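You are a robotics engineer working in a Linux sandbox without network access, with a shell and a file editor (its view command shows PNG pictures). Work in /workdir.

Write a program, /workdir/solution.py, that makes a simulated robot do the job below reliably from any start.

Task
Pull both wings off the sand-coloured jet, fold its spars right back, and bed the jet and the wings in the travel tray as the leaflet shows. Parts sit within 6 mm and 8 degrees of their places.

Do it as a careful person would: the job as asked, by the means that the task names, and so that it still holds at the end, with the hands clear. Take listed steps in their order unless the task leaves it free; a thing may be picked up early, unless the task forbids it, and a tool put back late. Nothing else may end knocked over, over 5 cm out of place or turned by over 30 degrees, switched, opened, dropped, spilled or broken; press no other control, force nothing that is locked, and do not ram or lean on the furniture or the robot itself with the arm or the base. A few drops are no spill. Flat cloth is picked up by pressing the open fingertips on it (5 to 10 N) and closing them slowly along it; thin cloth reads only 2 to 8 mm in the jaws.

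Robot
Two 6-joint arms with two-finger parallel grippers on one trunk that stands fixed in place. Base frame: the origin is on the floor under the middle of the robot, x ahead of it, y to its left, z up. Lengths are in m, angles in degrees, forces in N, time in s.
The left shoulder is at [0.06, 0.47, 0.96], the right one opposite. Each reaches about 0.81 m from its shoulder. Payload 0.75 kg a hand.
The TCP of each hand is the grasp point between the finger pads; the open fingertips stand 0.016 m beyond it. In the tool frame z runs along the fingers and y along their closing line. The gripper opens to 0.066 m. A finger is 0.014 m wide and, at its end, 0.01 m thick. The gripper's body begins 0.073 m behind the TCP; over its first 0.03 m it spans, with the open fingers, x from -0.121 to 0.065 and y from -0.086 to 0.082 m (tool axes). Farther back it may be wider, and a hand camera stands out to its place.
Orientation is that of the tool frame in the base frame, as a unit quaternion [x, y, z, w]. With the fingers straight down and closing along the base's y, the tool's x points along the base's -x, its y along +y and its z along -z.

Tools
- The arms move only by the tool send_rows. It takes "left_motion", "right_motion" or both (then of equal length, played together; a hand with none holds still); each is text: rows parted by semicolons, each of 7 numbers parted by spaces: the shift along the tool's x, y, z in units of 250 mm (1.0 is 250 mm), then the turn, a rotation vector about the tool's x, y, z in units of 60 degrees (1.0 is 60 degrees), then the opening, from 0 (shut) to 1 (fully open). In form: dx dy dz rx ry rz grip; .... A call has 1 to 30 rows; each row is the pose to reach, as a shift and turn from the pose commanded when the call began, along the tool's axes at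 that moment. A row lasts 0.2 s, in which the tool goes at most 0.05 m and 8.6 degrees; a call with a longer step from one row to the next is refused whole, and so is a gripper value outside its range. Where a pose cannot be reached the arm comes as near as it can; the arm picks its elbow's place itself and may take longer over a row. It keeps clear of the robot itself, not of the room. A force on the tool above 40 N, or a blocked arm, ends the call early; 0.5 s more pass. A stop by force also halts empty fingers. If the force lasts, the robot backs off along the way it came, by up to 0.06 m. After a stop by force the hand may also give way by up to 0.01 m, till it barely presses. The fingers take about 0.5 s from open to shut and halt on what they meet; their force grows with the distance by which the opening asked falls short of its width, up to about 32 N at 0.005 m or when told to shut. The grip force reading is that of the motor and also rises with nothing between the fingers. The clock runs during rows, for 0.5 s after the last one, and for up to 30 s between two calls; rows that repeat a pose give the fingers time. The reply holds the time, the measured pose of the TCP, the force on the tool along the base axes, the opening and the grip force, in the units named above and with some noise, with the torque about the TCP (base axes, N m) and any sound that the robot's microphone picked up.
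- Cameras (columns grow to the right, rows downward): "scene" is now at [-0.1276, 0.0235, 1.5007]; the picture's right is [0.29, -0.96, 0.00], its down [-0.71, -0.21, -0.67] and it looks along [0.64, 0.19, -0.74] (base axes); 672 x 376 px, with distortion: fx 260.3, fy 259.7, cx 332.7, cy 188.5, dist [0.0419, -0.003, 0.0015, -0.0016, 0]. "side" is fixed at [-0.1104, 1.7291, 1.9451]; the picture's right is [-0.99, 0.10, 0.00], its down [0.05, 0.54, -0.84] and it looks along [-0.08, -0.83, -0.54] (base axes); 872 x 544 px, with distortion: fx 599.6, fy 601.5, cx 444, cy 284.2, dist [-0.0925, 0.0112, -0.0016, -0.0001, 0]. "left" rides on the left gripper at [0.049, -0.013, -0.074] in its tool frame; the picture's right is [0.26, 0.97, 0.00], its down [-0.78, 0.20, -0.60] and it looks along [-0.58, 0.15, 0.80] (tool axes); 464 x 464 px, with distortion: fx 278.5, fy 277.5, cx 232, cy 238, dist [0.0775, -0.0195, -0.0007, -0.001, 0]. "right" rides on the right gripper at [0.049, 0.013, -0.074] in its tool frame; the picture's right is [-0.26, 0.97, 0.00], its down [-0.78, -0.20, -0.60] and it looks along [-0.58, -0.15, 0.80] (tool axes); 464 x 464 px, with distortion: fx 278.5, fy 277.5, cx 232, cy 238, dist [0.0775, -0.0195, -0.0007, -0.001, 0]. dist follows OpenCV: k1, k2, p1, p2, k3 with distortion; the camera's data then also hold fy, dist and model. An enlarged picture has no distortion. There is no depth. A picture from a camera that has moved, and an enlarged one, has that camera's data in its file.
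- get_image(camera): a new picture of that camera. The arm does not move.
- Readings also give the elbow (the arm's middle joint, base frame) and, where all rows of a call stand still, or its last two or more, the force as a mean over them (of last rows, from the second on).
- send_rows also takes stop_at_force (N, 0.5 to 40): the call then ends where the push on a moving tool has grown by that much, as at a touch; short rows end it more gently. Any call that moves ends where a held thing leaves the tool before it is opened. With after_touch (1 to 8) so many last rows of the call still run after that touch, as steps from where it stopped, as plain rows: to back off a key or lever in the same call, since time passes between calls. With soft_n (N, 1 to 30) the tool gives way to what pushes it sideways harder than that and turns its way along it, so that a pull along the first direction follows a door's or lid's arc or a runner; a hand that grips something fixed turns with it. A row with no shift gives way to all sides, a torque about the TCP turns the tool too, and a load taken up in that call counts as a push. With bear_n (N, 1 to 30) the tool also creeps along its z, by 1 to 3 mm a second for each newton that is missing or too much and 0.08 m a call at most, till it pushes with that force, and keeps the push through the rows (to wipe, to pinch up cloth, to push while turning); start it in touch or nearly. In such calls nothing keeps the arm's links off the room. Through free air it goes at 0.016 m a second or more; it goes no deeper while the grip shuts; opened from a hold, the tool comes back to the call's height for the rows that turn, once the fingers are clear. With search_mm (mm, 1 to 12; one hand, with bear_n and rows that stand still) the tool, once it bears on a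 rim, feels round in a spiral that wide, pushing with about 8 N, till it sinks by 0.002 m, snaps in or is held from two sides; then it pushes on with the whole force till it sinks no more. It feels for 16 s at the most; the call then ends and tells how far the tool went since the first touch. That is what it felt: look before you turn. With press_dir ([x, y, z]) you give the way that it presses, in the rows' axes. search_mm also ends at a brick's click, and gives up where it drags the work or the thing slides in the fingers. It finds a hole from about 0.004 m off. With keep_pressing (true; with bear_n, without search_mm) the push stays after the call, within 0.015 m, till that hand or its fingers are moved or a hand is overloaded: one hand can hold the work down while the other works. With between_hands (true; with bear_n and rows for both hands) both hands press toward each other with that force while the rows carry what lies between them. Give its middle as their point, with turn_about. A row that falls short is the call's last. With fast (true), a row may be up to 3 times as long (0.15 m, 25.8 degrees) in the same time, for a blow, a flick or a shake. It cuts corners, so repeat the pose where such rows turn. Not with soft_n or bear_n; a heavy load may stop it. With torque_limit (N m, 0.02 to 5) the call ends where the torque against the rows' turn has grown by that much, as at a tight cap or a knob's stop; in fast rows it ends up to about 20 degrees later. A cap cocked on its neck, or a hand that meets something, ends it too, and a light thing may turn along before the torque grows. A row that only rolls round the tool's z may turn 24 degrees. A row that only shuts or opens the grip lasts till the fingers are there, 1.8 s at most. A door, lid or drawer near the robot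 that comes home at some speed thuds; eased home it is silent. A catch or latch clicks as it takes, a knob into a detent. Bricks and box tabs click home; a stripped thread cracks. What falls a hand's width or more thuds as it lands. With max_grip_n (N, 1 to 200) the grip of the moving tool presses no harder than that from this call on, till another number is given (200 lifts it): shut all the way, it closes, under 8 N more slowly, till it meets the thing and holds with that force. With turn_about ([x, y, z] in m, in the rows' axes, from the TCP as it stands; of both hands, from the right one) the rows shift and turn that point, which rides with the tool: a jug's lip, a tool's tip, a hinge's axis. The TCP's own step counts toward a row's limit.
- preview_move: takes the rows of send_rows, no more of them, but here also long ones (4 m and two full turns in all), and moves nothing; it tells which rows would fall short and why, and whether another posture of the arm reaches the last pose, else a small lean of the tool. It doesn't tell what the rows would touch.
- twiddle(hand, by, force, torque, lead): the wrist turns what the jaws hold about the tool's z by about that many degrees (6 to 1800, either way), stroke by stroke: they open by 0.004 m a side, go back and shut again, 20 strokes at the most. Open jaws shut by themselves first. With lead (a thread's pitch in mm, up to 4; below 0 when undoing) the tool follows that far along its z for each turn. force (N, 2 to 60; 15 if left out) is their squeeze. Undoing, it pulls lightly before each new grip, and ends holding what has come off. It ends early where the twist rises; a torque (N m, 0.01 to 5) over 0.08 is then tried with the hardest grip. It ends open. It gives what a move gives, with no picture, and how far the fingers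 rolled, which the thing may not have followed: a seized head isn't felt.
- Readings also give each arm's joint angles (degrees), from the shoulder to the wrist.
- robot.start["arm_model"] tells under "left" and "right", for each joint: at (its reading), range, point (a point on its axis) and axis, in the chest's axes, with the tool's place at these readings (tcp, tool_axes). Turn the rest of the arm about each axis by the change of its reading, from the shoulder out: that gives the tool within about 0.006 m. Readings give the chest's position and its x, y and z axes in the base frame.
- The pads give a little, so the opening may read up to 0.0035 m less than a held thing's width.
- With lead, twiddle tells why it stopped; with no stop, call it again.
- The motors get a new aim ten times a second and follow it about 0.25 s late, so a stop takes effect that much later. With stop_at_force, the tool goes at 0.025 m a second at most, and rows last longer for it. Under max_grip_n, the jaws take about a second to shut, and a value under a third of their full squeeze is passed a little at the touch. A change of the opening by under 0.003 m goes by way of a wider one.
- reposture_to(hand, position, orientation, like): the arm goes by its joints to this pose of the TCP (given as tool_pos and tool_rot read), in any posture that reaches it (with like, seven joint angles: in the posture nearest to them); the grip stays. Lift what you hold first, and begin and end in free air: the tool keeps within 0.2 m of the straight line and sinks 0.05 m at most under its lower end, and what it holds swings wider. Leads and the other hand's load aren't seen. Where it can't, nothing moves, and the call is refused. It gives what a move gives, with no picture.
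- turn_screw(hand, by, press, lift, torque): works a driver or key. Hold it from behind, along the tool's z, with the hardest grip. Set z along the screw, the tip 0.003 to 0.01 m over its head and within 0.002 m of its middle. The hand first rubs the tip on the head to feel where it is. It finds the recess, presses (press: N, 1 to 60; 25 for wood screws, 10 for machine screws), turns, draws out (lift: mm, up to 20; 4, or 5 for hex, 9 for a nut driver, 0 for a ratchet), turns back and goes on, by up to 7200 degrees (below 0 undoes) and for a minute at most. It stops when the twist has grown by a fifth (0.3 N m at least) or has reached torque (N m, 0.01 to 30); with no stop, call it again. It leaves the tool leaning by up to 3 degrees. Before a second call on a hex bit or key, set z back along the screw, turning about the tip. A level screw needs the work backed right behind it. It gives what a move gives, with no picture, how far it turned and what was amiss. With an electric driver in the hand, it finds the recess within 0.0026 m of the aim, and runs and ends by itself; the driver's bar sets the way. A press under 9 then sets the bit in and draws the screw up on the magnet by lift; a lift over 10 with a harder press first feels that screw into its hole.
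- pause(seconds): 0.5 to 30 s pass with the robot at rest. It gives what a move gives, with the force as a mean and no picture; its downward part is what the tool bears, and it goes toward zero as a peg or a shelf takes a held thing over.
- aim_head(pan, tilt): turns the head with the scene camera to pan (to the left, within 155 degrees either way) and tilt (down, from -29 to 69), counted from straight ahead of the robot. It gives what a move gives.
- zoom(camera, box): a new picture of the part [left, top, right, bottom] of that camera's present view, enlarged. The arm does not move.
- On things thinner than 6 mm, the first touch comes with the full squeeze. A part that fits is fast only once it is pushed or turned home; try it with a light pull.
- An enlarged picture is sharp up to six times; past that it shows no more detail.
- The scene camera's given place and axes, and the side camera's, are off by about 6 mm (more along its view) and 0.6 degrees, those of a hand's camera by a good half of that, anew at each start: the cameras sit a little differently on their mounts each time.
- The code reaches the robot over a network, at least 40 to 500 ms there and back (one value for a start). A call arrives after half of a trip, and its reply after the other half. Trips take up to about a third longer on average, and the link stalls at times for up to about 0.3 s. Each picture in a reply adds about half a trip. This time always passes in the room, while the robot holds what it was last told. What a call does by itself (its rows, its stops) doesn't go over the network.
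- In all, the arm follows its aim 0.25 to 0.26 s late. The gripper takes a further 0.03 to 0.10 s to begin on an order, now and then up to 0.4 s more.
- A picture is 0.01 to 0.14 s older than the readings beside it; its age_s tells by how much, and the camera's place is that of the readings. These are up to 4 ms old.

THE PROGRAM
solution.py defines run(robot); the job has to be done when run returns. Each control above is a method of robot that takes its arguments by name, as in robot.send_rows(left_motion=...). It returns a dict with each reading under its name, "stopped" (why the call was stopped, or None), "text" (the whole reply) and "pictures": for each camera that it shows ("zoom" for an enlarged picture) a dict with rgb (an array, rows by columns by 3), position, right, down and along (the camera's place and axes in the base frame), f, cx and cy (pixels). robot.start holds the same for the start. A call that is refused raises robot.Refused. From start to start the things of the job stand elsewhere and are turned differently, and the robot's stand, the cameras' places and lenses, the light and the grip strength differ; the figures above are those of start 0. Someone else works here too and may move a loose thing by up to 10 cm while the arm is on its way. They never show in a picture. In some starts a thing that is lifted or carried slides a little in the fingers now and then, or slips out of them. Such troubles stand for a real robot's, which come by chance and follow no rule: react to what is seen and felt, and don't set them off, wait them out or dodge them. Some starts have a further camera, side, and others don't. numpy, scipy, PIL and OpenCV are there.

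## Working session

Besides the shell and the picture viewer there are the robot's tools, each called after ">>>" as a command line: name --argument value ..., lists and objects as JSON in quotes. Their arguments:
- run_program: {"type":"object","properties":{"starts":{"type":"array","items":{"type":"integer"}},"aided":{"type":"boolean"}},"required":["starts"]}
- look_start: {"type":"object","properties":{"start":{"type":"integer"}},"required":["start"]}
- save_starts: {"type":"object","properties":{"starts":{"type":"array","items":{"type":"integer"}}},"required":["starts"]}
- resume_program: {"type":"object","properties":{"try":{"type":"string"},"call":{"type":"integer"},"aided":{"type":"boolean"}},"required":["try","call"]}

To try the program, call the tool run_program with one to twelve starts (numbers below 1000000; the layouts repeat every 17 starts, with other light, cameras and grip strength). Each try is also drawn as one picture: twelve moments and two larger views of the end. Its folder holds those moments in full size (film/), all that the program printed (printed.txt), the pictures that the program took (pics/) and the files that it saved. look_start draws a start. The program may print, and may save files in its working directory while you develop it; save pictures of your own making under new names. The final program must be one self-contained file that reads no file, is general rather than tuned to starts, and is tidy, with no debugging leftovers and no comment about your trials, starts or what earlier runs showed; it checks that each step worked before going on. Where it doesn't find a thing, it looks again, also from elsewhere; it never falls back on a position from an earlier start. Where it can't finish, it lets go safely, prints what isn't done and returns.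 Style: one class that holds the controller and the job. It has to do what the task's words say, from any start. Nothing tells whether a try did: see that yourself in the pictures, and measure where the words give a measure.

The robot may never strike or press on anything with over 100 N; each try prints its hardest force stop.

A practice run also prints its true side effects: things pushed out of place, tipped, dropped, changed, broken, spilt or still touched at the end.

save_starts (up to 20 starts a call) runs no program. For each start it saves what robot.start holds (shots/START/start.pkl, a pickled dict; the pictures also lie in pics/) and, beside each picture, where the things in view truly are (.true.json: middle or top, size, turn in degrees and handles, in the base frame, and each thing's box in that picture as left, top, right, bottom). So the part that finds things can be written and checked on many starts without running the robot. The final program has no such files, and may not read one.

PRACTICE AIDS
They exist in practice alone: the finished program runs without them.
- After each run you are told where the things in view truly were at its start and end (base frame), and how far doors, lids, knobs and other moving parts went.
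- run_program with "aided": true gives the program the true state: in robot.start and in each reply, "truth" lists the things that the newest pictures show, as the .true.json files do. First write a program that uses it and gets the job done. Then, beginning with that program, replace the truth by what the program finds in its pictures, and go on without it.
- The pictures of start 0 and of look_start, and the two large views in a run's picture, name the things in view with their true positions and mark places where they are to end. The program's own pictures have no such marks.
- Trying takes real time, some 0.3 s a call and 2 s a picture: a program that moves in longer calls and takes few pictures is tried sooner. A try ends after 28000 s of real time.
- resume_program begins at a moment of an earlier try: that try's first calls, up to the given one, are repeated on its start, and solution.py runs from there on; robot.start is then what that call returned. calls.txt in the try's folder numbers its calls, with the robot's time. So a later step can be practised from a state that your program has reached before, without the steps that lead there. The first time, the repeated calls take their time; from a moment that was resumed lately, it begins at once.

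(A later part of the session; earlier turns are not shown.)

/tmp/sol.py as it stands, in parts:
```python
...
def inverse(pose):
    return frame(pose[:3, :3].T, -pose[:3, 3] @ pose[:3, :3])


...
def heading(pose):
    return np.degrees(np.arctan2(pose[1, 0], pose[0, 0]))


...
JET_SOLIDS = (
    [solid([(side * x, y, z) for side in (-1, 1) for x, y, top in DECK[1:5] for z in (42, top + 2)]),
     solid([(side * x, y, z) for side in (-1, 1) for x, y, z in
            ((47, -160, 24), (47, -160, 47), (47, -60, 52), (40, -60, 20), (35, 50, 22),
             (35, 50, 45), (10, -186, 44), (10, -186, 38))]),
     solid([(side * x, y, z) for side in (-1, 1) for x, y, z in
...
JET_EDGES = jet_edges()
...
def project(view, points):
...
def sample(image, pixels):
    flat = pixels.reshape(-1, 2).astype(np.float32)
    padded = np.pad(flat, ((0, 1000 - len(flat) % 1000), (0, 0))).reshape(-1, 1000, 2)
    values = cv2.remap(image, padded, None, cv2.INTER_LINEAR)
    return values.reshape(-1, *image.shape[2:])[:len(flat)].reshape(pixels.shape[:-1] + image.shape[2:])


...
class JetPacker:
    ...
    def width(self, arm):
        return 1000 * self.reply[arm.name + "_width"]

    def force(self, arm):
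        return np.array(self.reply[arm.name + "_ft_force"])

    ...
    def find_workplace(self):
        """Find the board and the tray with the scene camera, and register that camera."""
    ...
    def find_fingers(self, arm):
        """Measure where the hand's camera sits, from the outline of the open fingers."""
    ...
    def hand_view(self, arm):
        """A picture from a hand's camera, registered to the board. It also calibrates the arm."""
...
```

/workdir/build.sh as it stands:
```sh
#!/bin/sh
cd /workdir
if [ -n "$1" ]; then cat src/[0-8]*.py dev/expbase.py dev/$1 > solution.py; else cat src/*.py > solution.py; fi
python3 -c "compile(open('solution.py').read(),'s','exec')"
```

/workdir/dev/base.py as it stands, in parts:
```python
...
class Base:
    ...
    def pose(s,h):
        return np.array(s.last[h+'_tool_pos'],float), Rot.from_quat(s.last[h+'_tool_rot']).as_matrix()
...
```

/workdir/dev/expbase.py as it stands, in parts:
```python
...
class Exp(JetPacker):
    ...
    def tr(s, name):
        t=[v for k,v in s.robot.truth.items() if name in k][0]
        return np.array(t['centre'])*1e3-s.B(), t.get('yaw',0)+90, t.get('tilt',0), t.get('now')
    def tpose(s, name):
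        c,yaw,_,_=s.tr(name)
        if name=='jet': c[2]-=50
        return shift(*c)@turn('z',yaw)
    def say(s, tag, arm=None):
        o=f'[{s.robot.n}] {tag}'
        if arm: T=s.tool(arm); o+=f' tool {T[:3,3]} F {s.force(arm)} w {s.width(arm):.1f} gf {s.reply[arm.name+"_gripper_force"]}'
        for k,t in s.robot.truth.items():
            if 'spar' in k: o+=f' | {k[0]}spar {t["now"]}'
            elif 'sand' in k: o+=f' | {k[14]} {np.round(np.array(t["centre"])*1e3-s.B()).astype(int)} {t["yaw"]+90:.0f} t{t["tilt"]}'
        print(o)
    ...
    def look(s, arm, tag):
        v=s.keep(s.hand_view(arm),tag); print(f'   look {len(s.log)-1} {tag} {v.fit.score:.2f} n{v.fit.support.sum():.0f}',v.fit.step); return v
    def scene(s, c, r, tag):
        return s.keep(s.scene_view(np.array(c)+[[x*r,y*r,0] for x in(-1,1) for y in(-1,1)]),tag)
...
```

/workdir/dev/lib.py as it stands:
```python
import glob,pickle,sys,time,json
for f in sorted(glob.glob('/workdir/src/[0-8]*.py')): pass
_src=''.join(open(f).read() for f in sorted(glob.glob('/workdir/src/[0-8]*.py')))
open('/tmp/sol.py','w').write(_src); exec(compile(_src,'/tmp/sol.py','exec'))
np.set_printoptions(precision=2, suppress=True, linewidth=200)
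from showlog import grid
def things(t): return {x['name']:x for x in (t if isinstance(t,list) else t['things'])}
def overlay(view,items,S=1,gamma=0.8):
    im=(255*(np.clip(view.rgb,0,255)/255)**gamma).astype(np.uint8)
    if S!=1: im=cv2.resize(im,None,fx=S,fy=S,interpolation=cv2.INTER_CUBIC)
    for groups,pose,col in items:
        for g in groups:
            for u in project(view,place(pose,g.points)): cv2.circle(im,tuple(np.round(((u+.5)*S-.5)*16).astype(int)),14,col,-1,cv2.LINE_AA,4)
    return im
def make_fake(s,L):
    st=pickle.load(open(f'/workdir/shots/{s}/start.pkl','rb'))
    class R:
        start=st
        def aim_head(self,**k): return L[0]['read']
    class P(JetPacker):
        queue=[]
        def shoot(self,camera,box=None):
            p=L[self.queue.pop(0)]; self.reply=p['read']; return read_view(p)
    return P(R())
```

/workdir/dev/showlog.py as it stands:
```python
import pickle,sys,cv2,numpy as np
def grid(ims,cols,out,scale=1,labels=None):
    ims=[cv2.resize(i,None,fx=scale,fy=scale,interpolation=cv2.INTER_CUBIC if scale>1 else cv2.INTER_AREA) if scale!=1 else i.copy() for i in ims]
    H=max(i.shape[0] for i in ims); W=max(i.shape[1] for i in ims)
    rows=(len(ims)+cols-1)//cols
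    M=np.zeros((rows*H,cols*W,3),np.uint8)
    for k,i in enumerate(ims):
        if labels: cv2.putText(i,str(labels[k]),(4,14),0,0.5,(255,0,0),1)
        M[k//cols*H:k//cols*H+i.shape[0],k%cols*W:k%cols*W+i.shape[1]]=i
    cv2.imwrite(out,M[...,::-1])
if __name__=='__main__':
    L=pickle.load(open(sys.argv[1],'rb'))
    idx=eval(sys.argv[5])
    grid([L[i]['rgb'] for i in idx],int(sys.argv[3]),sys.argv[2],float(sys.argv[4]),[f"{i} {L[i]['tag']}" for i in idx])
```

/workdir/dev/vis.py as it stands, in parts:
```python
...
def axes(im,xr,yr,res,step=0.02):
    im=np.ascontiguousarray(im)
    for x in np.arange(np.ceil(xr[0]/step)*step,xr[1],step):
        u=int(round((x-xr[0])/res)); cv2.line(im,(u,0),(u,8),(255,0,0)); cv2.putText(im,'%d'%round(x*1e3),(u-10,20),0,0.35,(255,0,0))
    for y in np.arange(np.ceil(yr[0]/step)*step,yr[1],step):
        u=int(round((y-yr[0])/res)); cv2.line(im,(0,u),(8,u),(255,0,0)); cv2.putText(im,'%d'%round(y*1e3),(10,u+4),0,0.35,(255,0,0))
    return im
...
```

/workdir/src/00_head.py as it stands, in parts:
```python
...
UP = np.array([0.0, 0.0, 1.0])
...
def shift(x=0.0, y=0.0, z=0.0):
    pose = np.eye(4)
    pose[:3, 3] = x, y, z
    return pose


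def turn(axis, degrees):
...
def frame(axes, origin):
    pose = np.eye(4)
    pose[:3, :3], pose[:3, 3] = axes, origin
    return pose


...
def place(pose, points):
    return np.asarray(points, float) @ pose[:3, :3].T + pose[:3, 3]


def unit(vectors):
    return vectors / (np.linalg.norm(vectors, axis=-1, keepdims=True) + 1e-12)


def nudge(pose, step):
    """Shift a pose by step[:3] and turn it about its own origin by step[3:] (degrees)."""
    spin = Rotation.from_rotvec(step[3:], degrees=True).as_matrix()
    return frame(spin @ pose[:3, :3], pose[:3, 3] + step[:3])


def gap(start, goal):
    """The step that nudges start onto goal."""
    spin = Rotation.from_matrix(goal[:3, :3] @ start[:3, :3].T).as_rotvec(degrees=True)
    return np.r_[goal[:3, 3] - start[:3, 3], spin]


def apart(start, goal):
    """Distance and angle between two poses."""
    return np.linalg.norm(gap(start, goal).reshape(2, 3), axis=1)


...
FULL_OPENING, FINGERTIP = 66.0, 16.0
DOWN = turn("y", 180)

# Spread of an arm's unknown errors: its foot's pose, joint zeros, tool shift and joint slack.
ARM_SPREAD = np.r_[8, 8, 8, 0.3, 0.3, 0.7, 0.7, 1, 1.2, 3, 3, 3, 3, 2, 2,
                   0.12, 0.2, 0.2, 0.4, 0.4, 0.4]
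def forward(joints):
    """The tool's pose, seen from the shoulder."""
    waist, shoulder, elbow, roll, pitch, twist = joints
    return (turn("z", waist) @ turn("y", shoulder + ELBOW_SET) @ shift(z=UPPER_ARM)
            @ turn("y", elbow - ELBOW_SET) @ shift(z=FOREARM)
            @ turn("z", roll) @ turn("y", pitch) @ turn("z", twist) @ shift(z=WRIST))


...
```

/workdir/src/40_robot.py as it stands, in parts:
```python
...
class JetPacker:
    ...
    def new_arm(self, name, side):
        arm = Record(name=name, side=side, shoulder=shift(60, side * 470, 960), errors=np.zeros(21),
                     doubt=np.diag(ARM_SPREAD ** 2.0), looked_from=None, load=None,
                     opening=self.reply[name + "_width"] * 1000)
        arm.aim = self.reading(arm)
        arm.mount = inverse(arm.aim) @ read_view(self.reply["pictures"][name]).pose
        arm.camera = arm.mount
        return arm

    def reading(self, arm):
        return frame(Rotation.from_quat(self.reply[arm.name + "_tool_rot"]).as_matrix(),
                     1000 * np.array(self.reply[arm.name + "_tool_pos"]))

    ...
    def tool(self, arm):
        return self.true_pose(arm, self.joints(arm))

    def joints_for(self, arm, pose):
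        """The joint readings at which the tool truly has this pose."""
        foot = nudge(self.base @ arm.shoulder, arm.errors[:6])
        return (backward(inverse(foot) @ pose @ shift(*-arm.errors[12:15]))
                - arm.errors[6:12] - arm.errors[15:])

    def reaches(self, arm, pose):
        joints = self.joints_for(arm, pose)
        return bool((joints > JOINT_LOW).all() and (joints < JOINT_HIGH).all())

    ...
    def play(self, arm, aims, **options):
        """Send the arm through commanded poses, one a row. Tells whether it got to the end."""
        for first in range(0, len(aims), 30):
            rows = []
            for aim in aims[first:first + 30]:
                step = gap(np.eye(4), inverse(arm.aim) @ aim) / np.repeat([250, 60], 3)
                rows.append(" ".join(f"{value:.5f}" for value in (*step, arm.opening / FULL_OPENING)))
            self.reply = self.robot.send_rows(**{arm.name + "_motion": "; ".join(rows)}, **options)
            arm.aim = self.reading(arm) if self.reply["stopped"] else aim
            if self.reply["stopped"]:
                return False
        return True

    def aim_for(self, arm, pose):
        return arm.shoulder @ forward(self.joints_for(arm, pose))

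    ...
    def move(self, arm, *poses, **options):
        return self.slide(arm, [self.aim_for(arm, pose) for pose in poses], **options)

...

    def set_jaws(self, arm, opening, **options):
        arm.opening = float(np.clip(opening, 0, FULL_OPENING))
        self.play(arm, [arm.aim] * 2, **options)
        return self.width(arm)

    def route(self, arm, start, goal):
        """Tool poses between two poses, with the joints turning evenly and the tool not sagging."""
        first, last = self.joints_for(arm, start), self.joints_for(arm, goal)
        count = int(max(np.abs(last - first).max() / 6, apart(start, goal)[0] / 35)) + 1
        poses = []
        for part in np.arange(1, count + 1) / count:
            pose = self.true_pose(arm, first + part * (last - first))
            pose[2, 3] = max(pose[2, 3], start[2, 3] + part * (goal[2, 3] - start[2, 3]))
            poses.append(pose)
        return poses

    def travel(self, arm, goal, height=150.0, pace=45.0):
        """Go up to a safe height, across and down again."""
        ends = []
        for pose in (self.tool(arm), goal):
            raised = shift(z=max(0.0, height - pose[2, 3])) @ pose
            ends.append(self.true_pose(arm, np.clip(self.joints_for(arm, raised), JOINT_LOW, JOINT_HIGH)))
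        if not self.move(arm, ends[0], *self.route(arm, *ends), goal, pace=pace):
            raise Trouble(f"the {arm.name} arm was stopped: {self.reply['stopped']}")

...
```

```bash
cd /workdir/src; python3 - <<'E'
s=open('40_robot.py').read()
a=s.index('    def aim_for'); b=s.index('    def set_jaws')
s=s[:a]+'''    def move(self, arm, *poses, pace=25.0, rest=0, **options):
        """Go along straight lines through poses; pace is the longest row. Each joint's command
        leads by what its friction holds it back."""
        aims, last, before = [], arm.goal, self.joints(arm)
        for goal in poses:
            count = int(max(apart(last, goal) / (pace, min(6.0, 0.3 * pace + 1)))) + 1
            for part in np.arange(1, count + 1) / count:
                joints = self.joints_for(arm, nudge(last, part * gap(last, goal)))
                turning = np.abs(joints - before) > (0.1 if aims else 0.5)
                arm.sense = np.where(turning, np.sign(joints - before), arm.sense)
                before = np.where(turning | bool(not aims), joints, before)
                stretch = np.hypot(*(forward(joints) @ shift(z=-100))[:2, 3])
                lead = np.where(arm.sense > 0, LEAD_ONWARD, LEAD_BACK * [1, stretch / 500, 1, 1, 1, 1])
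                aims.append(arm.shoulder @ forward(joints + lead + arm.trim))
            last = goal
        arm.goal = last
        return self.play(arm, aims + aims[-1:] * rest, **options)

    def settle(self, arm, pose, within=1.2, tries=6):
        """Go to a pose and trim the command until the tool is there. Gives the distance left."""
        going = self.move(arm, pose, pace=10, rest=1)
        for _ in range(tries):
            distance, angle = apart(self.tool(arm), pose)
            if distance < within and angle < within or not going:
                break
            miss = self.joints_for(arm, pose) - self.joints(arm)
            reverses = (miss * arm.sense < 0) & (np.abs(miss) > 0.5)
            arm.trim = np.clip(arm.trim + 0.8 * miss * ~reverses, -3, 3)
            going = self.move(arm, pose, rest=1)
        return apart(self.tool(arm), pose)[0]

'''+s[b:]
s=s.replace('''            arm.aim = self.reading(arm) if self.reply["stopped"] else aim
            if self.reply["stopped"]:
                return False
''','''            arm.aim = aim
            if self.reply["stopped"]:
                arm.aim, arm.goal, arm.trim = self.reading(arm), self.tool(arm), np.zeros(6)
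                return False
''')
s=s.replace('''        """Send the arm through commanded poses, one a row. Tells whether it got to the end."""
        for first in range(0, len(aims), 30):
            rows = []
            for aim in aims[first:first + 30]:''','''        """Send the arm through commanded poses. Tells whether it got to the end."""
        steps = []
        for last, aim in zip([arm.aim] + aims, aims):
            count = int(max(apart(last, aim) / (49, 8.4))) + 1
            steps += [nudge(last, gap(last, aim) * (k + 1) / count) for k in range(count)]
        for first in range(0, len(steps), 30):
            rows = []
            for aim in steps[first:first + 30]:''')
s=s.replace('''        if not self.move(arm, ends[0], *self.route(arm, *ends), goal, pace=pace):''','''        arm.trim, arm.goal = np.zeros(6), self.tool(arm)
        if not self.move(arm, ends[0], *self.route(arm, *ends), goal, pace=pace, rest=1):''')
s=s.replace("np.abs(last - first).max() / 6, apart","np.abs(last - first).max() / 5.5, apart")
s=s.replace('''looked_from=None, load=None,
''','''looked_from=None, load=None,
                     sense=np.ones(6), trim=np.zeros(6), goal=None,
''')
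s+='''    def begin(self, arm):
        """Raise the arm and park it by an absolute move, after which its command is known."""
        self.play(arm, [shift(z=max(0.0, 1040 - arm.aim[2, 3])) @ arm.aim])
        arm.aim = shift(260, arm.side * 580, 1040) @ DOWN
        self.reply = self.robot.reposture_to(
            hand=arm.name, position=list(arm.aim[:3, 3] / 1000),
            orientation=list(Rotation.from_matrix(arm.aim[:3, :3]).as_quat()))

'''
open('40_robot.py','w').write(s)
s=open('00_head.py').read()
s=s.replace('''DOWN = turn("y", 180)
''','''DOWN = turn("y", 180)
LEAD_ONWARD = np.array([0.12, -0.1, 0.1, 0.18, 0.18, 0.15])
LEAD_BACK = np.array([-0.12, -2.0, -0.7, -0.18, -0.15, -0.15])
''')
open('00_head.py','w').write(s)
E
cd ..; cat > dev/e3.py <<'E'
def approach(e,arm,G,tag,opening=66):
    arm.opening=opening
    e.travel(arm,shift(z=70)@G); e.look(arm,tag+'70')
    n=e.robot.n; a=e.settle(arm,shift(z=20)@G,1.5); m=e.robot.n
    print('   left %.1f (%d) %.1f (%d)'%(a,m-n,e.settle(arm,G),e.robot.n-m),gap(G,e.tool(arm))); e.say(tag,arm)
def experiment(e):
    e.begin(e.right); e.begin(e.left); e.find_workplace(); L=e.left
    print(e.find_fingers(L).score)
    e.jet=Record(pose=e.tpose('jet'),solids=JET_SOLIDS,edges=JET_EDGES)
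    e.travel(L,shift(-60,200,230)@turn('z',-20)@DOWN); e.look(L,'survey')
    P=np.array([-150,200,300.]); d=unit(P-place(e.head,e.wide.pose[:3,3])); z=unit(-UP-d*(d@-UP)); T=frame(np.c_[-d,np.cross(z,-d),z],P)
    for a in(0,90):
        e.travel(L,T@turn('z',a)@shift(z=80)); e.scene(P,130,'hand')
    for pitch in(30,45):
        W=e.tpose('port wing'); G=W@shift(10,-6.5,-2.5+5*np.sin(np.radians(pitch)))@turn('z',11.7)@turn('y',-pitch)@DOWN@shift(z=-16)
        approach(e,L,G,'flat'); e.set_jaws(L,0); e.say('closed',L); e.look(L,'closed'); e.move(L,shift(z=20)@G,pace=5); e.say('lift20',L); e.move(L,shift(z=70)@G); e.say('lifted',L); e.look(L,'lifted'); e.scene(e.tool(L)[:3,3],120,'lifted')
        e.move(L,shift(z=15)@G); e.settle(L,shift(z=1)@G); e.set_jaws(L,56); e.move(L,shift(z=70)@G); e.say('released',L)
    for Y,Z,yaw,pitch in((77,42,90,25),(77,37,90,0),(90,42,-90,0)):
        e.jet.pose=J=e.tpose('jet'); G=J@shift(0,Y,Z)@turn('x',-pitch)@turn('z',yaw)@DOWN
        approach(e,L,G,f'grip{Y}',52)
        e.set_jaws(L,0); e.say('closed',L)
        e.move(L,shift(z=20)@G,pace=5); e.say('up20',L)
        e.move(L,shift(z=60)@G,shift(z=60)@G@turn('z',40),shift(z=60)@G,pace=25); e.say('up60',L); e.scene(J[:3,3]+[0,0,100],200,'up')
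        e.move(L,shift(z=15)@G,pace=10); e.settle(L,G,2); e.say('down',L); e.set_jaws(L,52); e.move(L,shift(z=60)@G); e.say('released',L)
E
./build.sh e3.py
```

```text
(no output)
```

>>> run_program --starts '[9]' --aided true

```text
start 9: the program ran to its end; ended at 222 s after 136 calls; force stops 0; side effects: none; picture: runs/014_start9/film.png
truly, at the start (base frame, m): sand-coloured jet middle [0.574, 0.248, 0.8], turned -86.0 degrees; sand-coloured port wing middle [0.445, 0.118, 0.753], turned -84.0 degrees; sand-coloured starboard wing middle [0.717, 0.137, 0.753], turned -132.0 degrees; travel board middle [0.555, -0.05, 0.747], turned -90.0 degrees; travel tray middle [0.535, -0.265, 0.763], turned -90.0 degrees; port stub spar middle [0.496, 0.194, 0.797], turned to 0.0 degrees (shut 48.0, open 0.0)
truly, at the end (base frame, m): sand-coloured jet middle [0.579, 0.251, 0.8], turned -86.0 degrees; sand-coloured port wing middle [0.485, 0.053, 0.753], turned -33.0 degrees; sand-coloured starboard wing middle [0.718, 0.136, 0.753], turned -132.0 degrees; starboard stub spar middle [0.664, 0.209, 0.797], turned to 0.1 degrees (shut 48.0, open 0.0); port stub spar middle [0.501, 0.197, 0.797], turned to 0.0 degrees (shut 48.0, open 0.0); travel board middle [0.556, -0.051, 0.747], turned -90.0 degrees
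truly, parts that move: port stub spar turns from 48 (shut) to 0 (open) degrees: 0 at the start, 0 to 0 on the way, 0 at the end; starboard stub spar turns from 48 (shut) to 0 (open) degrees: 0 at the start, 0 to 0.1 on the way, 0.1 at the end
33.0 | j [ 21 296  50] 4 t0 | p [-84 132   3] 26 t0 | s [162 187   3] -42 t0 | pspar 0.0 | sspar 0.0
[88] released tool [  8.9 365.3 103.7] F [ 1.1  0.1 -2.4] w 51.9 gf 0.1 | j [ 21 296  50] 4 t0 | p [-84 132   3] 26 t0 | s [162 187   3] -42 t0 | pspar 0.0 | sspar 0.0
   look 13 grip7770 0.92 n129 [ 0.4 -0.   0.4 -0.   0.  -0.1]
   left 2.5 (7) 1.1 (3) [ 0.4 -0.6 -0.9 -0.1 -0.   0.1]
[100] grip77 tool [ 16.  372.2  36.1] F [-5.   0.2 -0.3] w 51.9 gf 0.0 | j [ 21 296  50] 4 t0 | p [-84 132   3] 26 t0 | s [162 187   3] -42 t0 | pspar 0.0 | sspar 0.0
[101] closed tool [ 16.7 372.3  35.7] F [0.2 0.2 1.1] w 30.1 gf 33.7 | j [ 23 296  50] 3 t0 | p [-84 132   3] 26 t0 | s [162 187   3] -42 t0 | pspar 0.0 | sspar 0.1
[102] up20 tool [ 13.7 374.   53.6] F [ 1.8  0.  -4.7] w 30.1 gf 33.0 | j [ 20 297  58] 3 t8 | p [-84 132   3] 26 t0 | s [162 187   3] -42 t0 | pspar 0.0 | sspar 0.1
[103] up60 tool [ 14.7 373.3  94.5] F [ 7.7 -1.2 -3.5] w 30.1 gf 32.6 | j [ 21 298  83] 3 t19 | p [-63 129   3] 0 t0 | s [162 187   3] -42 t0 | pspar 0.0 | sspar 0.1
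[112] down tool [ 16.5 374.9  36.4] F [3.  2.5 4.9] w 29.8 gf 32.9 | j [ 24 299  50] 4 t0 | p [-63 129   3] 0 t0 | s [162 187   3] -42 t0 | pspar 0.0 | sspar 0.1
[114] released tool [ 11.6 363.   99.3] F [ 1.6 -0.4 -3.2] w 51.7 gf 0.0 | j [ 24 299  50] 4 t0 | p [-63 129   3] 0 t0 | s [162 187   3] -42 t0 | pspar 0.0 | sspar 0.1
   look 15 grip9070 0.61 n234 [ 1.2 -0.3  0.   0.2  0.   0.1]
   left 1.4 (2) 2.6 (7) [-0.9 -1.3 -2.1 -0.1  0.3 -0.3]
[126] grip90 tool [ 16.8 387.5  39.9] F [ 0.9 -0.6 -1. ] w 51.7 gf 0.2 | j [ 24 299  50] 4 t0 | p [-63 129   3] 0 t0 | s [162 187   3] -42 t0 | pspar 0.0 | sspar 0.1
[127] closed tool [ 17.3 387.2  39.9] F [ 1.1 -0.8  0.7] w 29.7 gf 32.5 | j [ 24 299  50] 4 t0 | p [-63 129   3] 0 t0 | s [162 187   3] -42 t0 | pspar 0.0 | sspar 0.1
[128] up20 tool [ 16.5 387.7  66.8] F [ 0.7  0.1 -3.3] w 29.7 gf 33.1 | j [ 22 299  62] 4 t10 | p [-63 129   3] 0 t0 | s [162 187   3] -42 t0 | pspar 0.0 | sspar 0.1
[129] up60 tool [ 16.7 389.  105.8] F [ 0.6  0.9 -0.3] w 29.7 gf 33.3 | j [ 22 302  86] 3 t21 | p [-71 104   3] 57 t0 | s [162 187   3] -42 t0 | pspar 0.0 | sspar 0.1
[134] down tool [ 17.2 390.3  41.8] F [-3.   2.2  1.7] w 29.7 gf 32.9 | j [ 23 302  51] 4 t1 | p [-71 104   3] 57 t0 | s [162 187   3] -42 t0 | pspar 0.0 | sspar 0.1
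[136] released tool [ 18.2 386.  107.3] F [ 0.5 -0.6 -2.8] w 52.2 gf 0.1 | j [ 23 302  50] 4 t0 | p [-71 104   3] 57 t0 | s [162 187   3] -42 t0 | pspar 0.0 | sspar 0.1
```

```bash
cd /workdir; sed -e 's/| s \[162.*//' runs/014_start9/printed.txt | head -28; cd dev; cat > t16.py <<'E'
from lib import *
L=pickle.load(open('../runs/014_start9/log.pkl','rb'))
def V(l): return Record(rgb=l['rgb'].astype(np.float32),pose=l['pose'],focus=l['focus'],middle=l['middle'],bend=l['bend'],size=np.array(l['rgb'].shape[1::-1]),screens=[])
import vis
ims=[]
for i,ax in((1,1),(2,0)):
    v=V(L[i]); T=L[i]['tools'][0]; res=.5
    a,z=np.meshgrid(np.arange(-140,140,res),np.arange(-210,40,res)); P=np.zeros(a.shape+(3,)); P[...,ax]=a; P[...,2]=z
    im=sample(v.rgb,project(v,place(T,P))); im=(255*(im/255)**.5).astype(np.uint8)
    ims.append(vis.axes(im,(-.14,.14),(-.21,.04),res/1e3))
grid(ims,2,'../v/a.png')
E
python3 t16.py
```

```text
0.95283016521145
   look 0 survey 0.61 n278 [-0.4 -0.2  0.5  0.  -0.  -0. ]
   look 3 flat70 0.62 n159 [-1.4 -0.1 -0.1  0.1  0.1 -0.2]
   left 2.6 (7) 1.0 (3) [ 0.6 -0.7  0.1 -0.1  0.  -0.3]
[27] flat tool [-106.4  159.4   17. ] F [-0.7  1.4  2.7] w 65.7 gf 0.1 | j [ 19 298  50] 4 t0 | p [-110  168    3] 6 t0 
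[28] closed tool [-101.5  163.3   21.9] F [-3.6  3.2  7.7] w 0.0 gf 23.8 | j [ 19 298  50] 4 t0 | p [-98 163   3] -4 t0 
   look 4 closed 0.56 n80 [-0.7  0.2 -0.5 -0.  -0.1 -0.1]
[30] lift20 tool [-106.7  163.4   36.8] F [ 0.4 -0.5 -3.5] w 0.0 gf 23.3 | j [ 19 298  50] 4 t0 | p [-99 163   3] -4 t0 
[31] lifted tool [-105.2  160.5   89.2] F [ 0.7 -0.7 -2.7] w 0.0 gf 23.0 | j [ 19 298  50] 4 t0 | p [-99 163   3] -4 t0 
   look 5 lifted 0.65 n242 [-0.1 -0.1  0.5  0.  -0.   0. ]
[43] released tool [-116.8  159.7   74.7] F [ 0.2 -0.4 -2.9] w 55.4 gf 0.0 | j [ 19 298  50] 4 t0 | p [-114  180    3] -6 t0 
   look 7 flat70 0.51 n165 [ 0.1 -0.5  0.  -0.1 -0.  -0.1]
   left 1.2 (2) 1.1 (5) [-0.2 -0.9 -0.6  0.2  0.  -0.2]
[52] flat tool [-116.2  170.5   14.8] F [ 1.1 -1.3  0.7] w 65.5 gf 0.2 | j [ 19 298  50] 4 t0 | p [-114  181    3] -6 t0 
[53] closed tool [-109.9  174.3   24.9] F [-2.3  4.  13.7] w 16.5 gf 33.5 | j [ 19 298  50] 4 t0 | p [-98 173  12] -15 t23 
   look 8 closed 0.39 n102 [-0.7 -0.2 -0.3 -0.1 -0.  -0. ]
[55] lift20 tool [-116.8  175.3   36.8] F [ 3.3 -3.  -3.7] w 0.0 gf 25.9 | j [ 19 298  50] 4 t0 | p [-91 146   3] 0 t0 
[56] lifted tool [-117.6  175.7   87.1] F [ 2.9 -2.3 -2.7] w 0.0 gf 26.0 | j [ 19 298  50] 4 t0 | p [-91 146   3] 0 t0 
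   look 9 lifted 0.53 n202 [-0.2  0.2  0.3  0.  -0.   0.1]
[63] released tool [-115.2  170.2   87.1] F [ 0.7 -0.4 -1.7] w 56.1 gf 0.0 | j [ 19 298  50] 4 t0 | p [-84 132   3] 26 t0 
   look 11 grip7770 0.86 n141 [ 0.6  0.6  0.3  0.1  0.1 -0.1]
   left 2.2 (7) 0.6 (3) [-0.   0.1  0.6  0.  -0.3  0. ]
[76] grip77 tool [ 13.6 374.9  42.6] F [-0.1  0.   1.7] w 51.9 gf 0.1 | j [ 19 298  50] 4 t0 | p [-84 132   3] 26 t0 
[77] closed tool [ 13.6 374.9  42.3] F [-4.2  0.3  2.3] w 30.0 gf 33.2 | j [ 20 298  50] 3 t0 | p [-84 132   3] 26 t0 
[78] up20 tool [ 14.  375.5  60.4] F [ 1.7 -1.  -5. ] w 30.0 gf 33.0 | j [ 21 298  58] 3 t8 | p [-84 132   3] 26 t0 
[79] up60 tool [ 12.5 376.8  99.3] F [ 7.2 -0.9 -3.4] w 30.0 gf 32.5 | j [ 19 299  90] 3 t13 | p [-84 132   3] 26 t0 
[86] down tool [ 13.1 373.2  42.3] F [-2.9  2.1  4.2] w 29.9 gf 33.0 | j [ 21 296  50] 4 t0 | p [-84 132   3] 26 t0 
[88] released tool [  8.9 365.3 103.7] F [ 1.1  0.1 -2.4] w 51.9 gf 0.1 | j [ 21 296  50] 4 t0 | p [-84 132   3] 26 t0 
```

View /workdir/v/a.png

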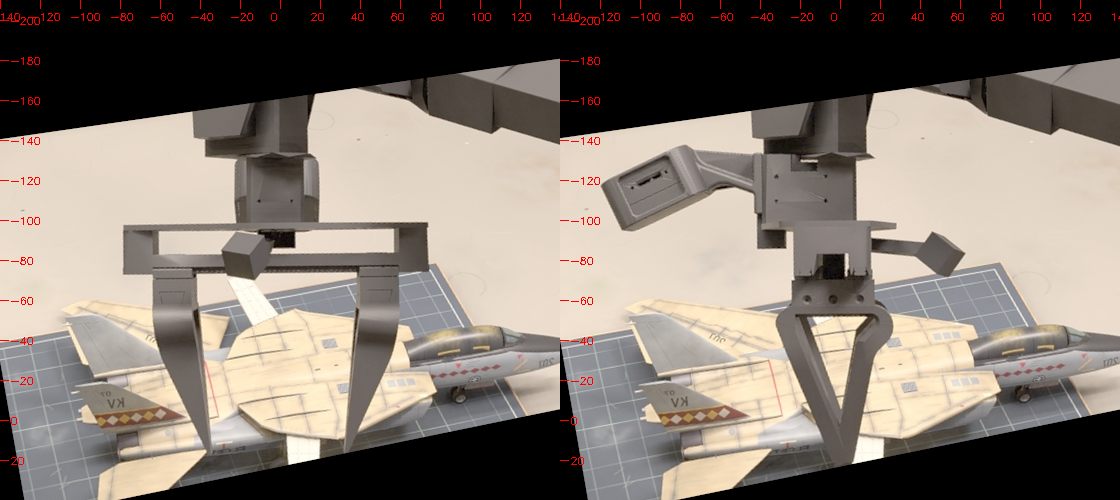

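```bash
cd /workdir; cat > dev/e4.py <<'E'
def experiment(e):
    e.begin(e.right); e.begin(e.left); e.find_workplace(); L=e.left
    e.find_fingers(L)
    e.jet=Record(pose=e.tpose('jet'),solids=JET_SOLIDS,edges=JET_EDGES)
    e.travel(L,shift(-60,200,230)@turn('z',-20)@DOWN); e.hand_view(L); o=[]
    for pitch,press,force in((0,3,200),(0,3,8),(0,0,8),(15,3,8),(30,3,8),(45,3,8),(30,3,200)):
        W=e.tpose('port wing')
        if e.tr('port wing')[2]>5: break
        G=W@shift(10,-6.5,-3+5*np.sin(np.radians(pitch)))@turn('z',11.7)@turn('y',-pitch)@DOWN@shift(z=-16)
        L.opening=62; e.travel(L,shift(z=40)@G,height=50); e.hand_view(L); e.settle(L,shift(z=6)@G,1.5,3)
        e.move(L,shift(z=-press)@G,pace=4,rest=1); a=gap(G,e.tool(L))[:3]; F=e.force(L)[2]
        e.set_jaws(L,0,max_grip_n=force); e.play(L,[L.aim]*3); w=e.width(L); b=gap(G,e.tool(L))[:3]
        e.move(L,shift(z=30)@G,pace=8); c=e.tr('port wing')
        o.append(f'wing p{pitch} pr{press} f{force}: at {a} F{F} closed {b} w{w:.1f} -> w{e.width(L):.1f} gf{e.reply["left_gripper_force"]} d{c[0]-W[:3,3]} yaw{c[1]-heading(W):.0f} t{c[2]}')
        e.move(L,shift(z=1)@G,pace=8,rest=1); e.set_jaws(L,56,max_grip_n=200); e.move(L,shift(z=40)@G)
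    for k,(Y,Z,yaw,pitch) in enumerate(((77,42,-90,0),(72,42,-90,0),(72,47,-90,0),(72,37,-90,0),(72,31,-90,0),(70,42,90,0),(68,44,90,20),(66,40,90,35))):
        e.jet.pose=J=e.tpose('jet'); G=J@shift(0,Y,Z)@turn('x',-pitch)@turn('z',yaw)@DOWN
        L.opening=50; e.travel(L,G@shift(z=-50),height=150 if k in(0,5) else 50)
        if k in(0,5,7): e.hand_view(L)
        e.settle(L,G,1.5,3); e.set_jaws(L,0,max_grip_n=200); a=(inverse(e.tpose('jet'))@e.tool(L))[:3,3]; w=e.width(L)
        e.move(L,shift(z=45)@G,pace=8,rest=8); t=[e.tr('jet')[2]]; gf=e.reply["left_gripper_force"]
        for f in(22,16,11):
            if t[-1]<4: e.play(L,[L.aim]*6,max_grip_n=f); t.append(e.tr('jet')[2])
        o.append(f'jet {Y,Z,yaw,pitch} at {a} w{w:.1f} gf{gf} tilt {t}')
        e.move(L,G,pace=8,rest=1); e.set_jaws(L,50,max_grip_n=200); e.move(L,G@shift(z=-50))
    print('\n'.join(o))
E
./build.sh e4.py
```

```text
(no output)
```

>>> run_program --starts '[9,5,22]' --aided true

```text
start 9: the program ran to its end; ended at 326 s after 180 calls; force stops 0; side effects: none; picture: runs/015_start9/film.png
truly, at the start (base frame, m): sand-coloured jet middle [0.574, 0.248, 0.8], turned -86.0 degrees; sand-coloured port wing middle [0.445, 0.118, 0.753], turned -84.0 degrees; sand-coloured starboard wing middle [0.717, 0.137, 0.753], turned -132.0 degrees; travel board middle [0.555, -0.05, 0.747], turned -90.0 degrees; travel tray middle [0.535, -0.265, 0.763], turned -90.0 degrees; port stub spar middle [0.496, 0.194, 0.797], turned to 0.0 degrees (shut 48.0, open 0.0)
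truly, at the end (base frame, m): sand-coloured jet middle [0.566, 0.277, 0.8], turned -83.0 degrees; sand-coloured port wing middle [0.481, 0.146, 0.753], turned -133.0 degrees; sand-coloured starboard wing middle [0.717, 0.137, 0.753], turned -132.0 degrees; starboard stub spar middle [0.653, 0.24, 0.797], turned to 0.1 degrees (shut 48.0, open 0.0); port stub spar middle [0.492, 0.218, 0.797], turned to 0.5 degrees (shut 48.0, open 0.0); travel board middle [0.555, -0.051, 0.747], turned -90.0 degrees
truly, parts that move: port stub spar turns from 48 (shut) to 0 (open) degrees: 0 at the start, 0 to 0.5 on the way, 0.5 at the end; starboard stub spar turns from 48 (shut) to 0 (open) degrees: 0 at the start, 0 to 0.1 on the way, 0.1 at the end
   STOPPED send_rows stopped in row 3 (left hand): the held thing left the tool; the commanded pose is now the measured one
   STOPPED send_rows stopped in row 4 (left hand): the held thing left the tool; the commanded pose is now the measured one
   STOPPED send_rows stopped in row 11 (left hand): the held thing left the tool; the commanded pose is now the measured one
wing p0 pr3 f200: at [ 1.4 -1.1  1.8] F13.2 closed [ 2.1 -0.1  1.4] w47.8 -> w47.8 gf33.0 d[ 2. -2. 31.] yaw-0 t0
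wing p0 pr3 f8: at [-0.2 -0.7  1.2] F4.2 closed [ 0.9 -0.7  1.3] w48.0 -> w48.1 gf8.3 d[ 3. -4. 36.] yaw-1 t3
wing p0 pr0 f8: at [ 0.3 -1.6  2.4] F0.6 closed [0.7 0.4 1.1] w48.1 -> w48.0 gf7.7 d[ 0.  0. 32.] yaw-1 t0
wing p15 pr3 f8: at [ 0.7 -1.9  1.1] F4.7 closed [ 2.8 -2.4  1.5] w43.9 -> w33.1 gf0.1 d[ 7. -1.  0.] yaw-11 t0
wing p30 pr3 f8: at [ 0.4 -1.   0.3] F6.6 closed [ 1.2 -1.5  0.7] w43.7 -> w33.4 gf0.0 d[ 4. -1.  0.] yaw-7 t0
wing p45 pr3 f8: at [ 0.6 -0.   0.4] F1.9 closed [4.2 0.4 1.5] w35.0 -> w14.2 gf0.1 d[ 8. -5.  0.] yaw-6 t0
wing p30 pr3 f200: at [0.8 0.3 0.4] F8.7 closed [8.3 2.7 5.2] w0.0 -> w0.0 gf25.8 d[11. -2.  0.] yaw-11 t0
jet (77, 42, -90, 0) at [-0.1 77.8 39.4] w30.1 gf32.9 tilt [6]
jet (72, 42, -90, 0) at [ 0.1 73.1 40.9] w30.2 gf24.4 tilt [0, 0, 0, 0]
jet (72, 47, -90, 0) at [ 0.1 72.3 45.7] w30.1 gf33.2 tilt [16]
jet (72, 37, -90, 0) at [ 0.2 73.  36. ] w30.3 gf33.2 tilt [2, 16]
jet (72, 31, -90, 0) at [ 0.4 72.7 32.4] w30.5 gf33.1 tilt [15]
jet (70, 42, 90, 0) at [-3.2 71.5 40.8] w30.1 gf32.7 tilt [16]
jet (68, 44, 90, 20) at [-2.3 67.2 43.1] w30.3 gf32.6 tilt [9]
jet (66, 40, 90, 35) at [-2.3 65.7 40.1] w30.4 gf32.5 tilt [14]

start 5: the program crashed; ended at 0 s after 1 calls; force stops 0; side effects: none; picture: runs/015_start5/film.png
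truly, at the start (base frame, m): sand-coloured jet middle [0.489, 0.297, 0.8], turned -24.0 degrees; sand-coloured port wing middle [0.395, 0.169, 0.753], turned -90.0 degrees; sand-coloured starboard wing middle [0.705, 0.155, 0.749], turned -90.0 degrees; port stub spar middle [0.501, 0.203, 0.797], turned to 0.0 degrees (shut 48.0, open 0.0); starboard stub spar middle [0.566, 0.352, 0.797], turned to 0.0 degrees (shut 48.0, open 0.0); travel board middle [0.505, 0.0, 0.747], turned -90.0 degrees; travel tray middle [0.485, -0.215, 0.763], turned -90.0 degrees
truly, at the end (base frame, m): sand-coloured jet middle [0.489, 0.297, 0.8], turned -24.0 degrees; sand-coloured port wing middle [0.395, 0.169, 0.753], turned -90.0 degrees; sand-coloured starboard wing middle [0.705, 0.155, 0.749], turned -90.0 degrees; port stub spar middle [0.501, 0.203, 0.797], turned to 0.0 degrees (shut 48.0, open 0.0); starboard stub spar middle [0.566, 0.352, 0.797], turned to 0.0 degrees (shut 48.0, open 0.0); travel board middle [0.505, 0.0, 0.747], turned -90.0 degrees; travel tray middle [0.485, -0.215, 0.763], turned -90.0 degrees
truly, parts that move: port stub spar turns from 48 (shut) to 0 (open) degrees: 0 at the start, 0 to 0 on the way, 0 at the end; starboard stub spar turns from 48 (shut) to 0 (open) degrees: 0 at the start, 0 to 0 on the way, 0 at the end
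Traceback (most recent call last):
  File "solution.py", line 861, in run
    try: experiment(e)
         ~~~~~~~~~~^^^
  File "solution.py", line 864, in experiment
    e.begin(e.right); e.begin(e.left); e.find_workplace(); L=e.left
    ~~~~~~~^^^^^^^^^
  File "solution.py", line 674, in begin
    self.play(arm, [shift(z=max(0.0, 1040 - arm.aim[2, 3])) @ arm.aim])
    ~~~~~~~~~^^^^^^^^^^^^^^^^^^^^^^^^^^^^^^^^^^^^^^^^^^^^^^^^^^^^^^^^^^
  File "solution.py", line 857, in play
    a0=arm.aim; r0=s.reading(arm); ok=super().play(arm,aims,**k); J=lambda T: backward(inverse(arm.shoulder)@T)
                                      ~~~~~~~~~~~~^^^^^^^^^^^^^^
  File "solution.py", line 604, in play
    self.reply = self.robot.send_rows(**{arm.name + "_motion": "; ".join(rows)}, **options)
                 ~~~~~~~~~~~~~~~~~~~~^^^^^^^^^^^^^^^^^^^^^^^^^^^^^^^^^^^^^^^^^^^^^^^^^^^^^^
  File "solution.py", line 825, in f
    r=getattr(s._r,k)(**kw); s.note(r); s.n+=1
Refused: 1.00152 is not a number from 0 to 1

start 22: the program ran to its end; ended at 293 s after 173 calls; force stops 1, the hardest at 40 N; side effects: none; picture: runs/015_start22/film.png
truly, at the start (base frame, m): sand-coloured jet middle [0.489, 0.297, 0.8], turned -24.0 degrees; sand-coloured port wing middle [0.395, 0.169, 0.753], turned -90.0 degrees; sand-coloured starboard wing middle [0.705, 0.155, 0.749], turned -90.0 degrees; port stub spar middle [0.501, 0.203, 0.797], turned to 0.0 degrees (shut 48.0, open 0.0); starboard stub spar middle [0.566, 0.352, 0.797], turned to 0.0 degrees (shut 48.0, open 0.0); travel board middle [0.505, 0.0, 0.747], turned -90.0 degrees; travel tray middle [0.485, -0.215, 0.763], turned -90.0 degrees
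truly, at the end (base frame, m): sand-coloured jet middle [0.502, 0.3, 0.8], turned -22.0 degrees; sand-coloured port wing middle [0.405, 0.162, 0.753], turned -124.0 degrees; sand-coloured starboard wing middle [0.723, 0.155, 0.747], turned -93.0 degrees; port stub spar middle [0.517, 0.207, 0.797], turned to 0.1 degrees (shut 48.0, open 0.0); starboard stub spar middle [0.577, 0.358, 0.797], turned to 0.0 degrees (shut 48.0, open 0.0); travel board middle [0.505, 0.0, 0.747], turned -90.0 degrees
truly, parts that move: port stub spar turns from 48 (shut) to 0 (open) degrees: 0 at the start, 0 to 0.1 on the way, 0.1 at the end; starboard stub spar turns from 48 (shut) to 0 (open) degrees: 0 at the start, 0 to 0 on the way, 0 at the end
   STOPPED send_rows stopped in row 1 (left hand): the force on the tool passed its limit at 40 N (the readings are from after the stop); the commanded pose is now the measured one
   STOPPED send_rows stopped in row 4 (left hand): the held thing left the tool; the commanded pose is now the measured one
   STOPPED send_rows stopped in row 4 (left hand): the held thing left the tool; the commanded pose is now the measured one
   STOPPED send_rows stopped in row 5 (left hand): the held thing left the tool; the commanded pose is now the measured one
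wing p0 pr3 f200: at [-0.4 -0.5  1.1] F9.1 closed [0.5 1.5 0.9] w47.7 -> w47.7 gf24.4 d[ 2.  0. 34.] yaw-2 t1
wing p0 pr3 f8: at [-1.3  1.   0.7] F13.6 closed [0.8 3.1 0.6] w48.7 -> w48.6 gf6.3 d[ 0. -1. 29.] yaw3 t1
wing p0 pr0 f8: at [-0.9  0.2  0.7] F1.1 closed [-0.4  0.1  0.4] w47.9 -> w47.9 gf7.3 d[ 0. -1. 30.] yaw0 t0
wing p15 pr3 f8: at [-0.1  0.4  0. ] F9.8 closed [ 0.7 -0.6  0. ] w45.2 -> w33.2 gf0.1 d[2. 1. 0.] yaw-6 t0
wing p30 pr3 f8: at [ 1.  -0.5 -0.7] F4.3 closed [ 4.3 -1.3  0.2] w38.9 -> w19.5 gf0.1 d[ 5. -6.  0.] yaw-7 t0
wing p45 pr3 f8: at [ 0.4 -0.2 -1.2] F8.6 closed [ 1.3 -2.3 -1.1] w43.8 -> w33.3 gf0.1 d[ 2. -3.  0.] yaw-5 t0
wing p30 pr3 f200: at [ 1.7 -0.1 -0.7] F9.2 closed [ 7.3 -0.1  3.6] w28.7 -> w5.8 gf23.5 d[ -2. -17.  25.] yaw-4 t68
jet (77, 42, -90, 0) at [ 0.4 77.8 42.1] w30.3 gf24.5 tilt [17]
jet (72, 42, -90, 0) at [ 0.5 72.5 41.7] w30.4 gf23.9 tilt [16]
jet (72, 47, -90, 0) at [-0.1 73.1 45.7] w30.3 gf23.2 tilt [17]
jet (72, 37, -90, 0) at [ 0.6 74.  36.2] w30.1 gf23.9 tilt [16]
jet (72, 31, -90, 0) at [-0.5 72.9 31.2] w30.5 gf24.1 tilt [16]
jet (70, 42, 90, 0) at [ 0.3 72.3 40.9] w30.3 gf23.7 tilt [17]
jet (68, 44, 90, 20) at [-0.3 66.8 45. ] w30.3 gf23.8 tilt [12]
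jet (66, 40, 90, 35) at [ 0.1 65.1 40.8] w30.6 gf24.0 tilt [3, 3, 14]
```

```bash
cd /workdir; sed -i 's/opening=self.reply\[name + "_width"\] \* 1000)/opening=FULL_OPENING)/' src/40_robot.py; cat > dev/e5.py <<'E'
def experiment(e):
    e.begin(e.right); e.begin(e.left); e.find_workplace(); L=e.left
    e.find_fingers(L)
    e.jet=Record(pose=e.tpose('jet'),solids=JET_SOLIDS,edges=JET_EDGES)
    e.travel(L,shift(-60,200,230)@turn('z',-20)@DOWN); e.hand_view(L); o=[]
    rng=np.random.default_rng(int(abs(e.robot.start['right_tool_pos'][2]*1e4+e.robot.start['left_tool_pos'][0]*1e5)))
    import builtins,io,contextlib
    with contextlib.redirect_stdout(io.StringIO()), open('res.txt','w') as f:
      C=[(-15,82,0),(0,70,-90),(0,70,90),(20,68,-90),(35,66,-90),(35,66,90),(48,68,90),(48,80,90),(20,68,90),(0,70,-90),(35,66,90),(48,68,90)]
      for k,(pitch,Y,yaw) in enumerate(sorted(C,key=lambda c:c[2])):
        yaw=yaw or -90; Z=rng.uniform(34,52)
        e.jet.pose=J=e.tpose('jet'); G=J@shift(0,Y,Z)@turn('x',-pitch)@turn('z',yaw)@DOWN
        if not e.reaches(L,G) or not e.reaches(L,G@shift(z=-50)): continue
        L.opening=50; e.travel(L,G@shift(z=-50),height=150 if abs(gap(e.tool(L),G)[5])>60 else 50)
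        e.hand_view(L)
        e.settle(L,G,1.5,3); F=e.force(L); e.set_jaws(L,0,max_grip_n=200); a=(inverse(e.tpose('jet'))@e.tool(L)); w=e.width(L)
        e.move(L,shift(z=45)@G,pace=8,rest=8); t=[e.tr('jet')[2]]; gf=[e.reply["left_gripper_force"]]
        for g in(26,20,15,11,8):
            if t[-1]<t[0]+3 and t[-1]<13 and g<gf[0]-2: e.play(L,[L.aim]*7,max_grip_n=g); t.append(e.tr('jet')[2]); gf.append(e.reply["left_gripper_force"])
        print(f'p{pitch} Y{Y} yaw{yaw} at {a[:3,3]} w{w:.1f} gf{[round(g) for g in gf]} tilt {t}',file=f,flush=True)
        e.move(L,G,pace=8,rest=1); e.set_jaws(L,50,max_grip_n=200); e.move(L,G@shift(z=-50))
E
./build.sh e5.py
```

```text
(no output)
```

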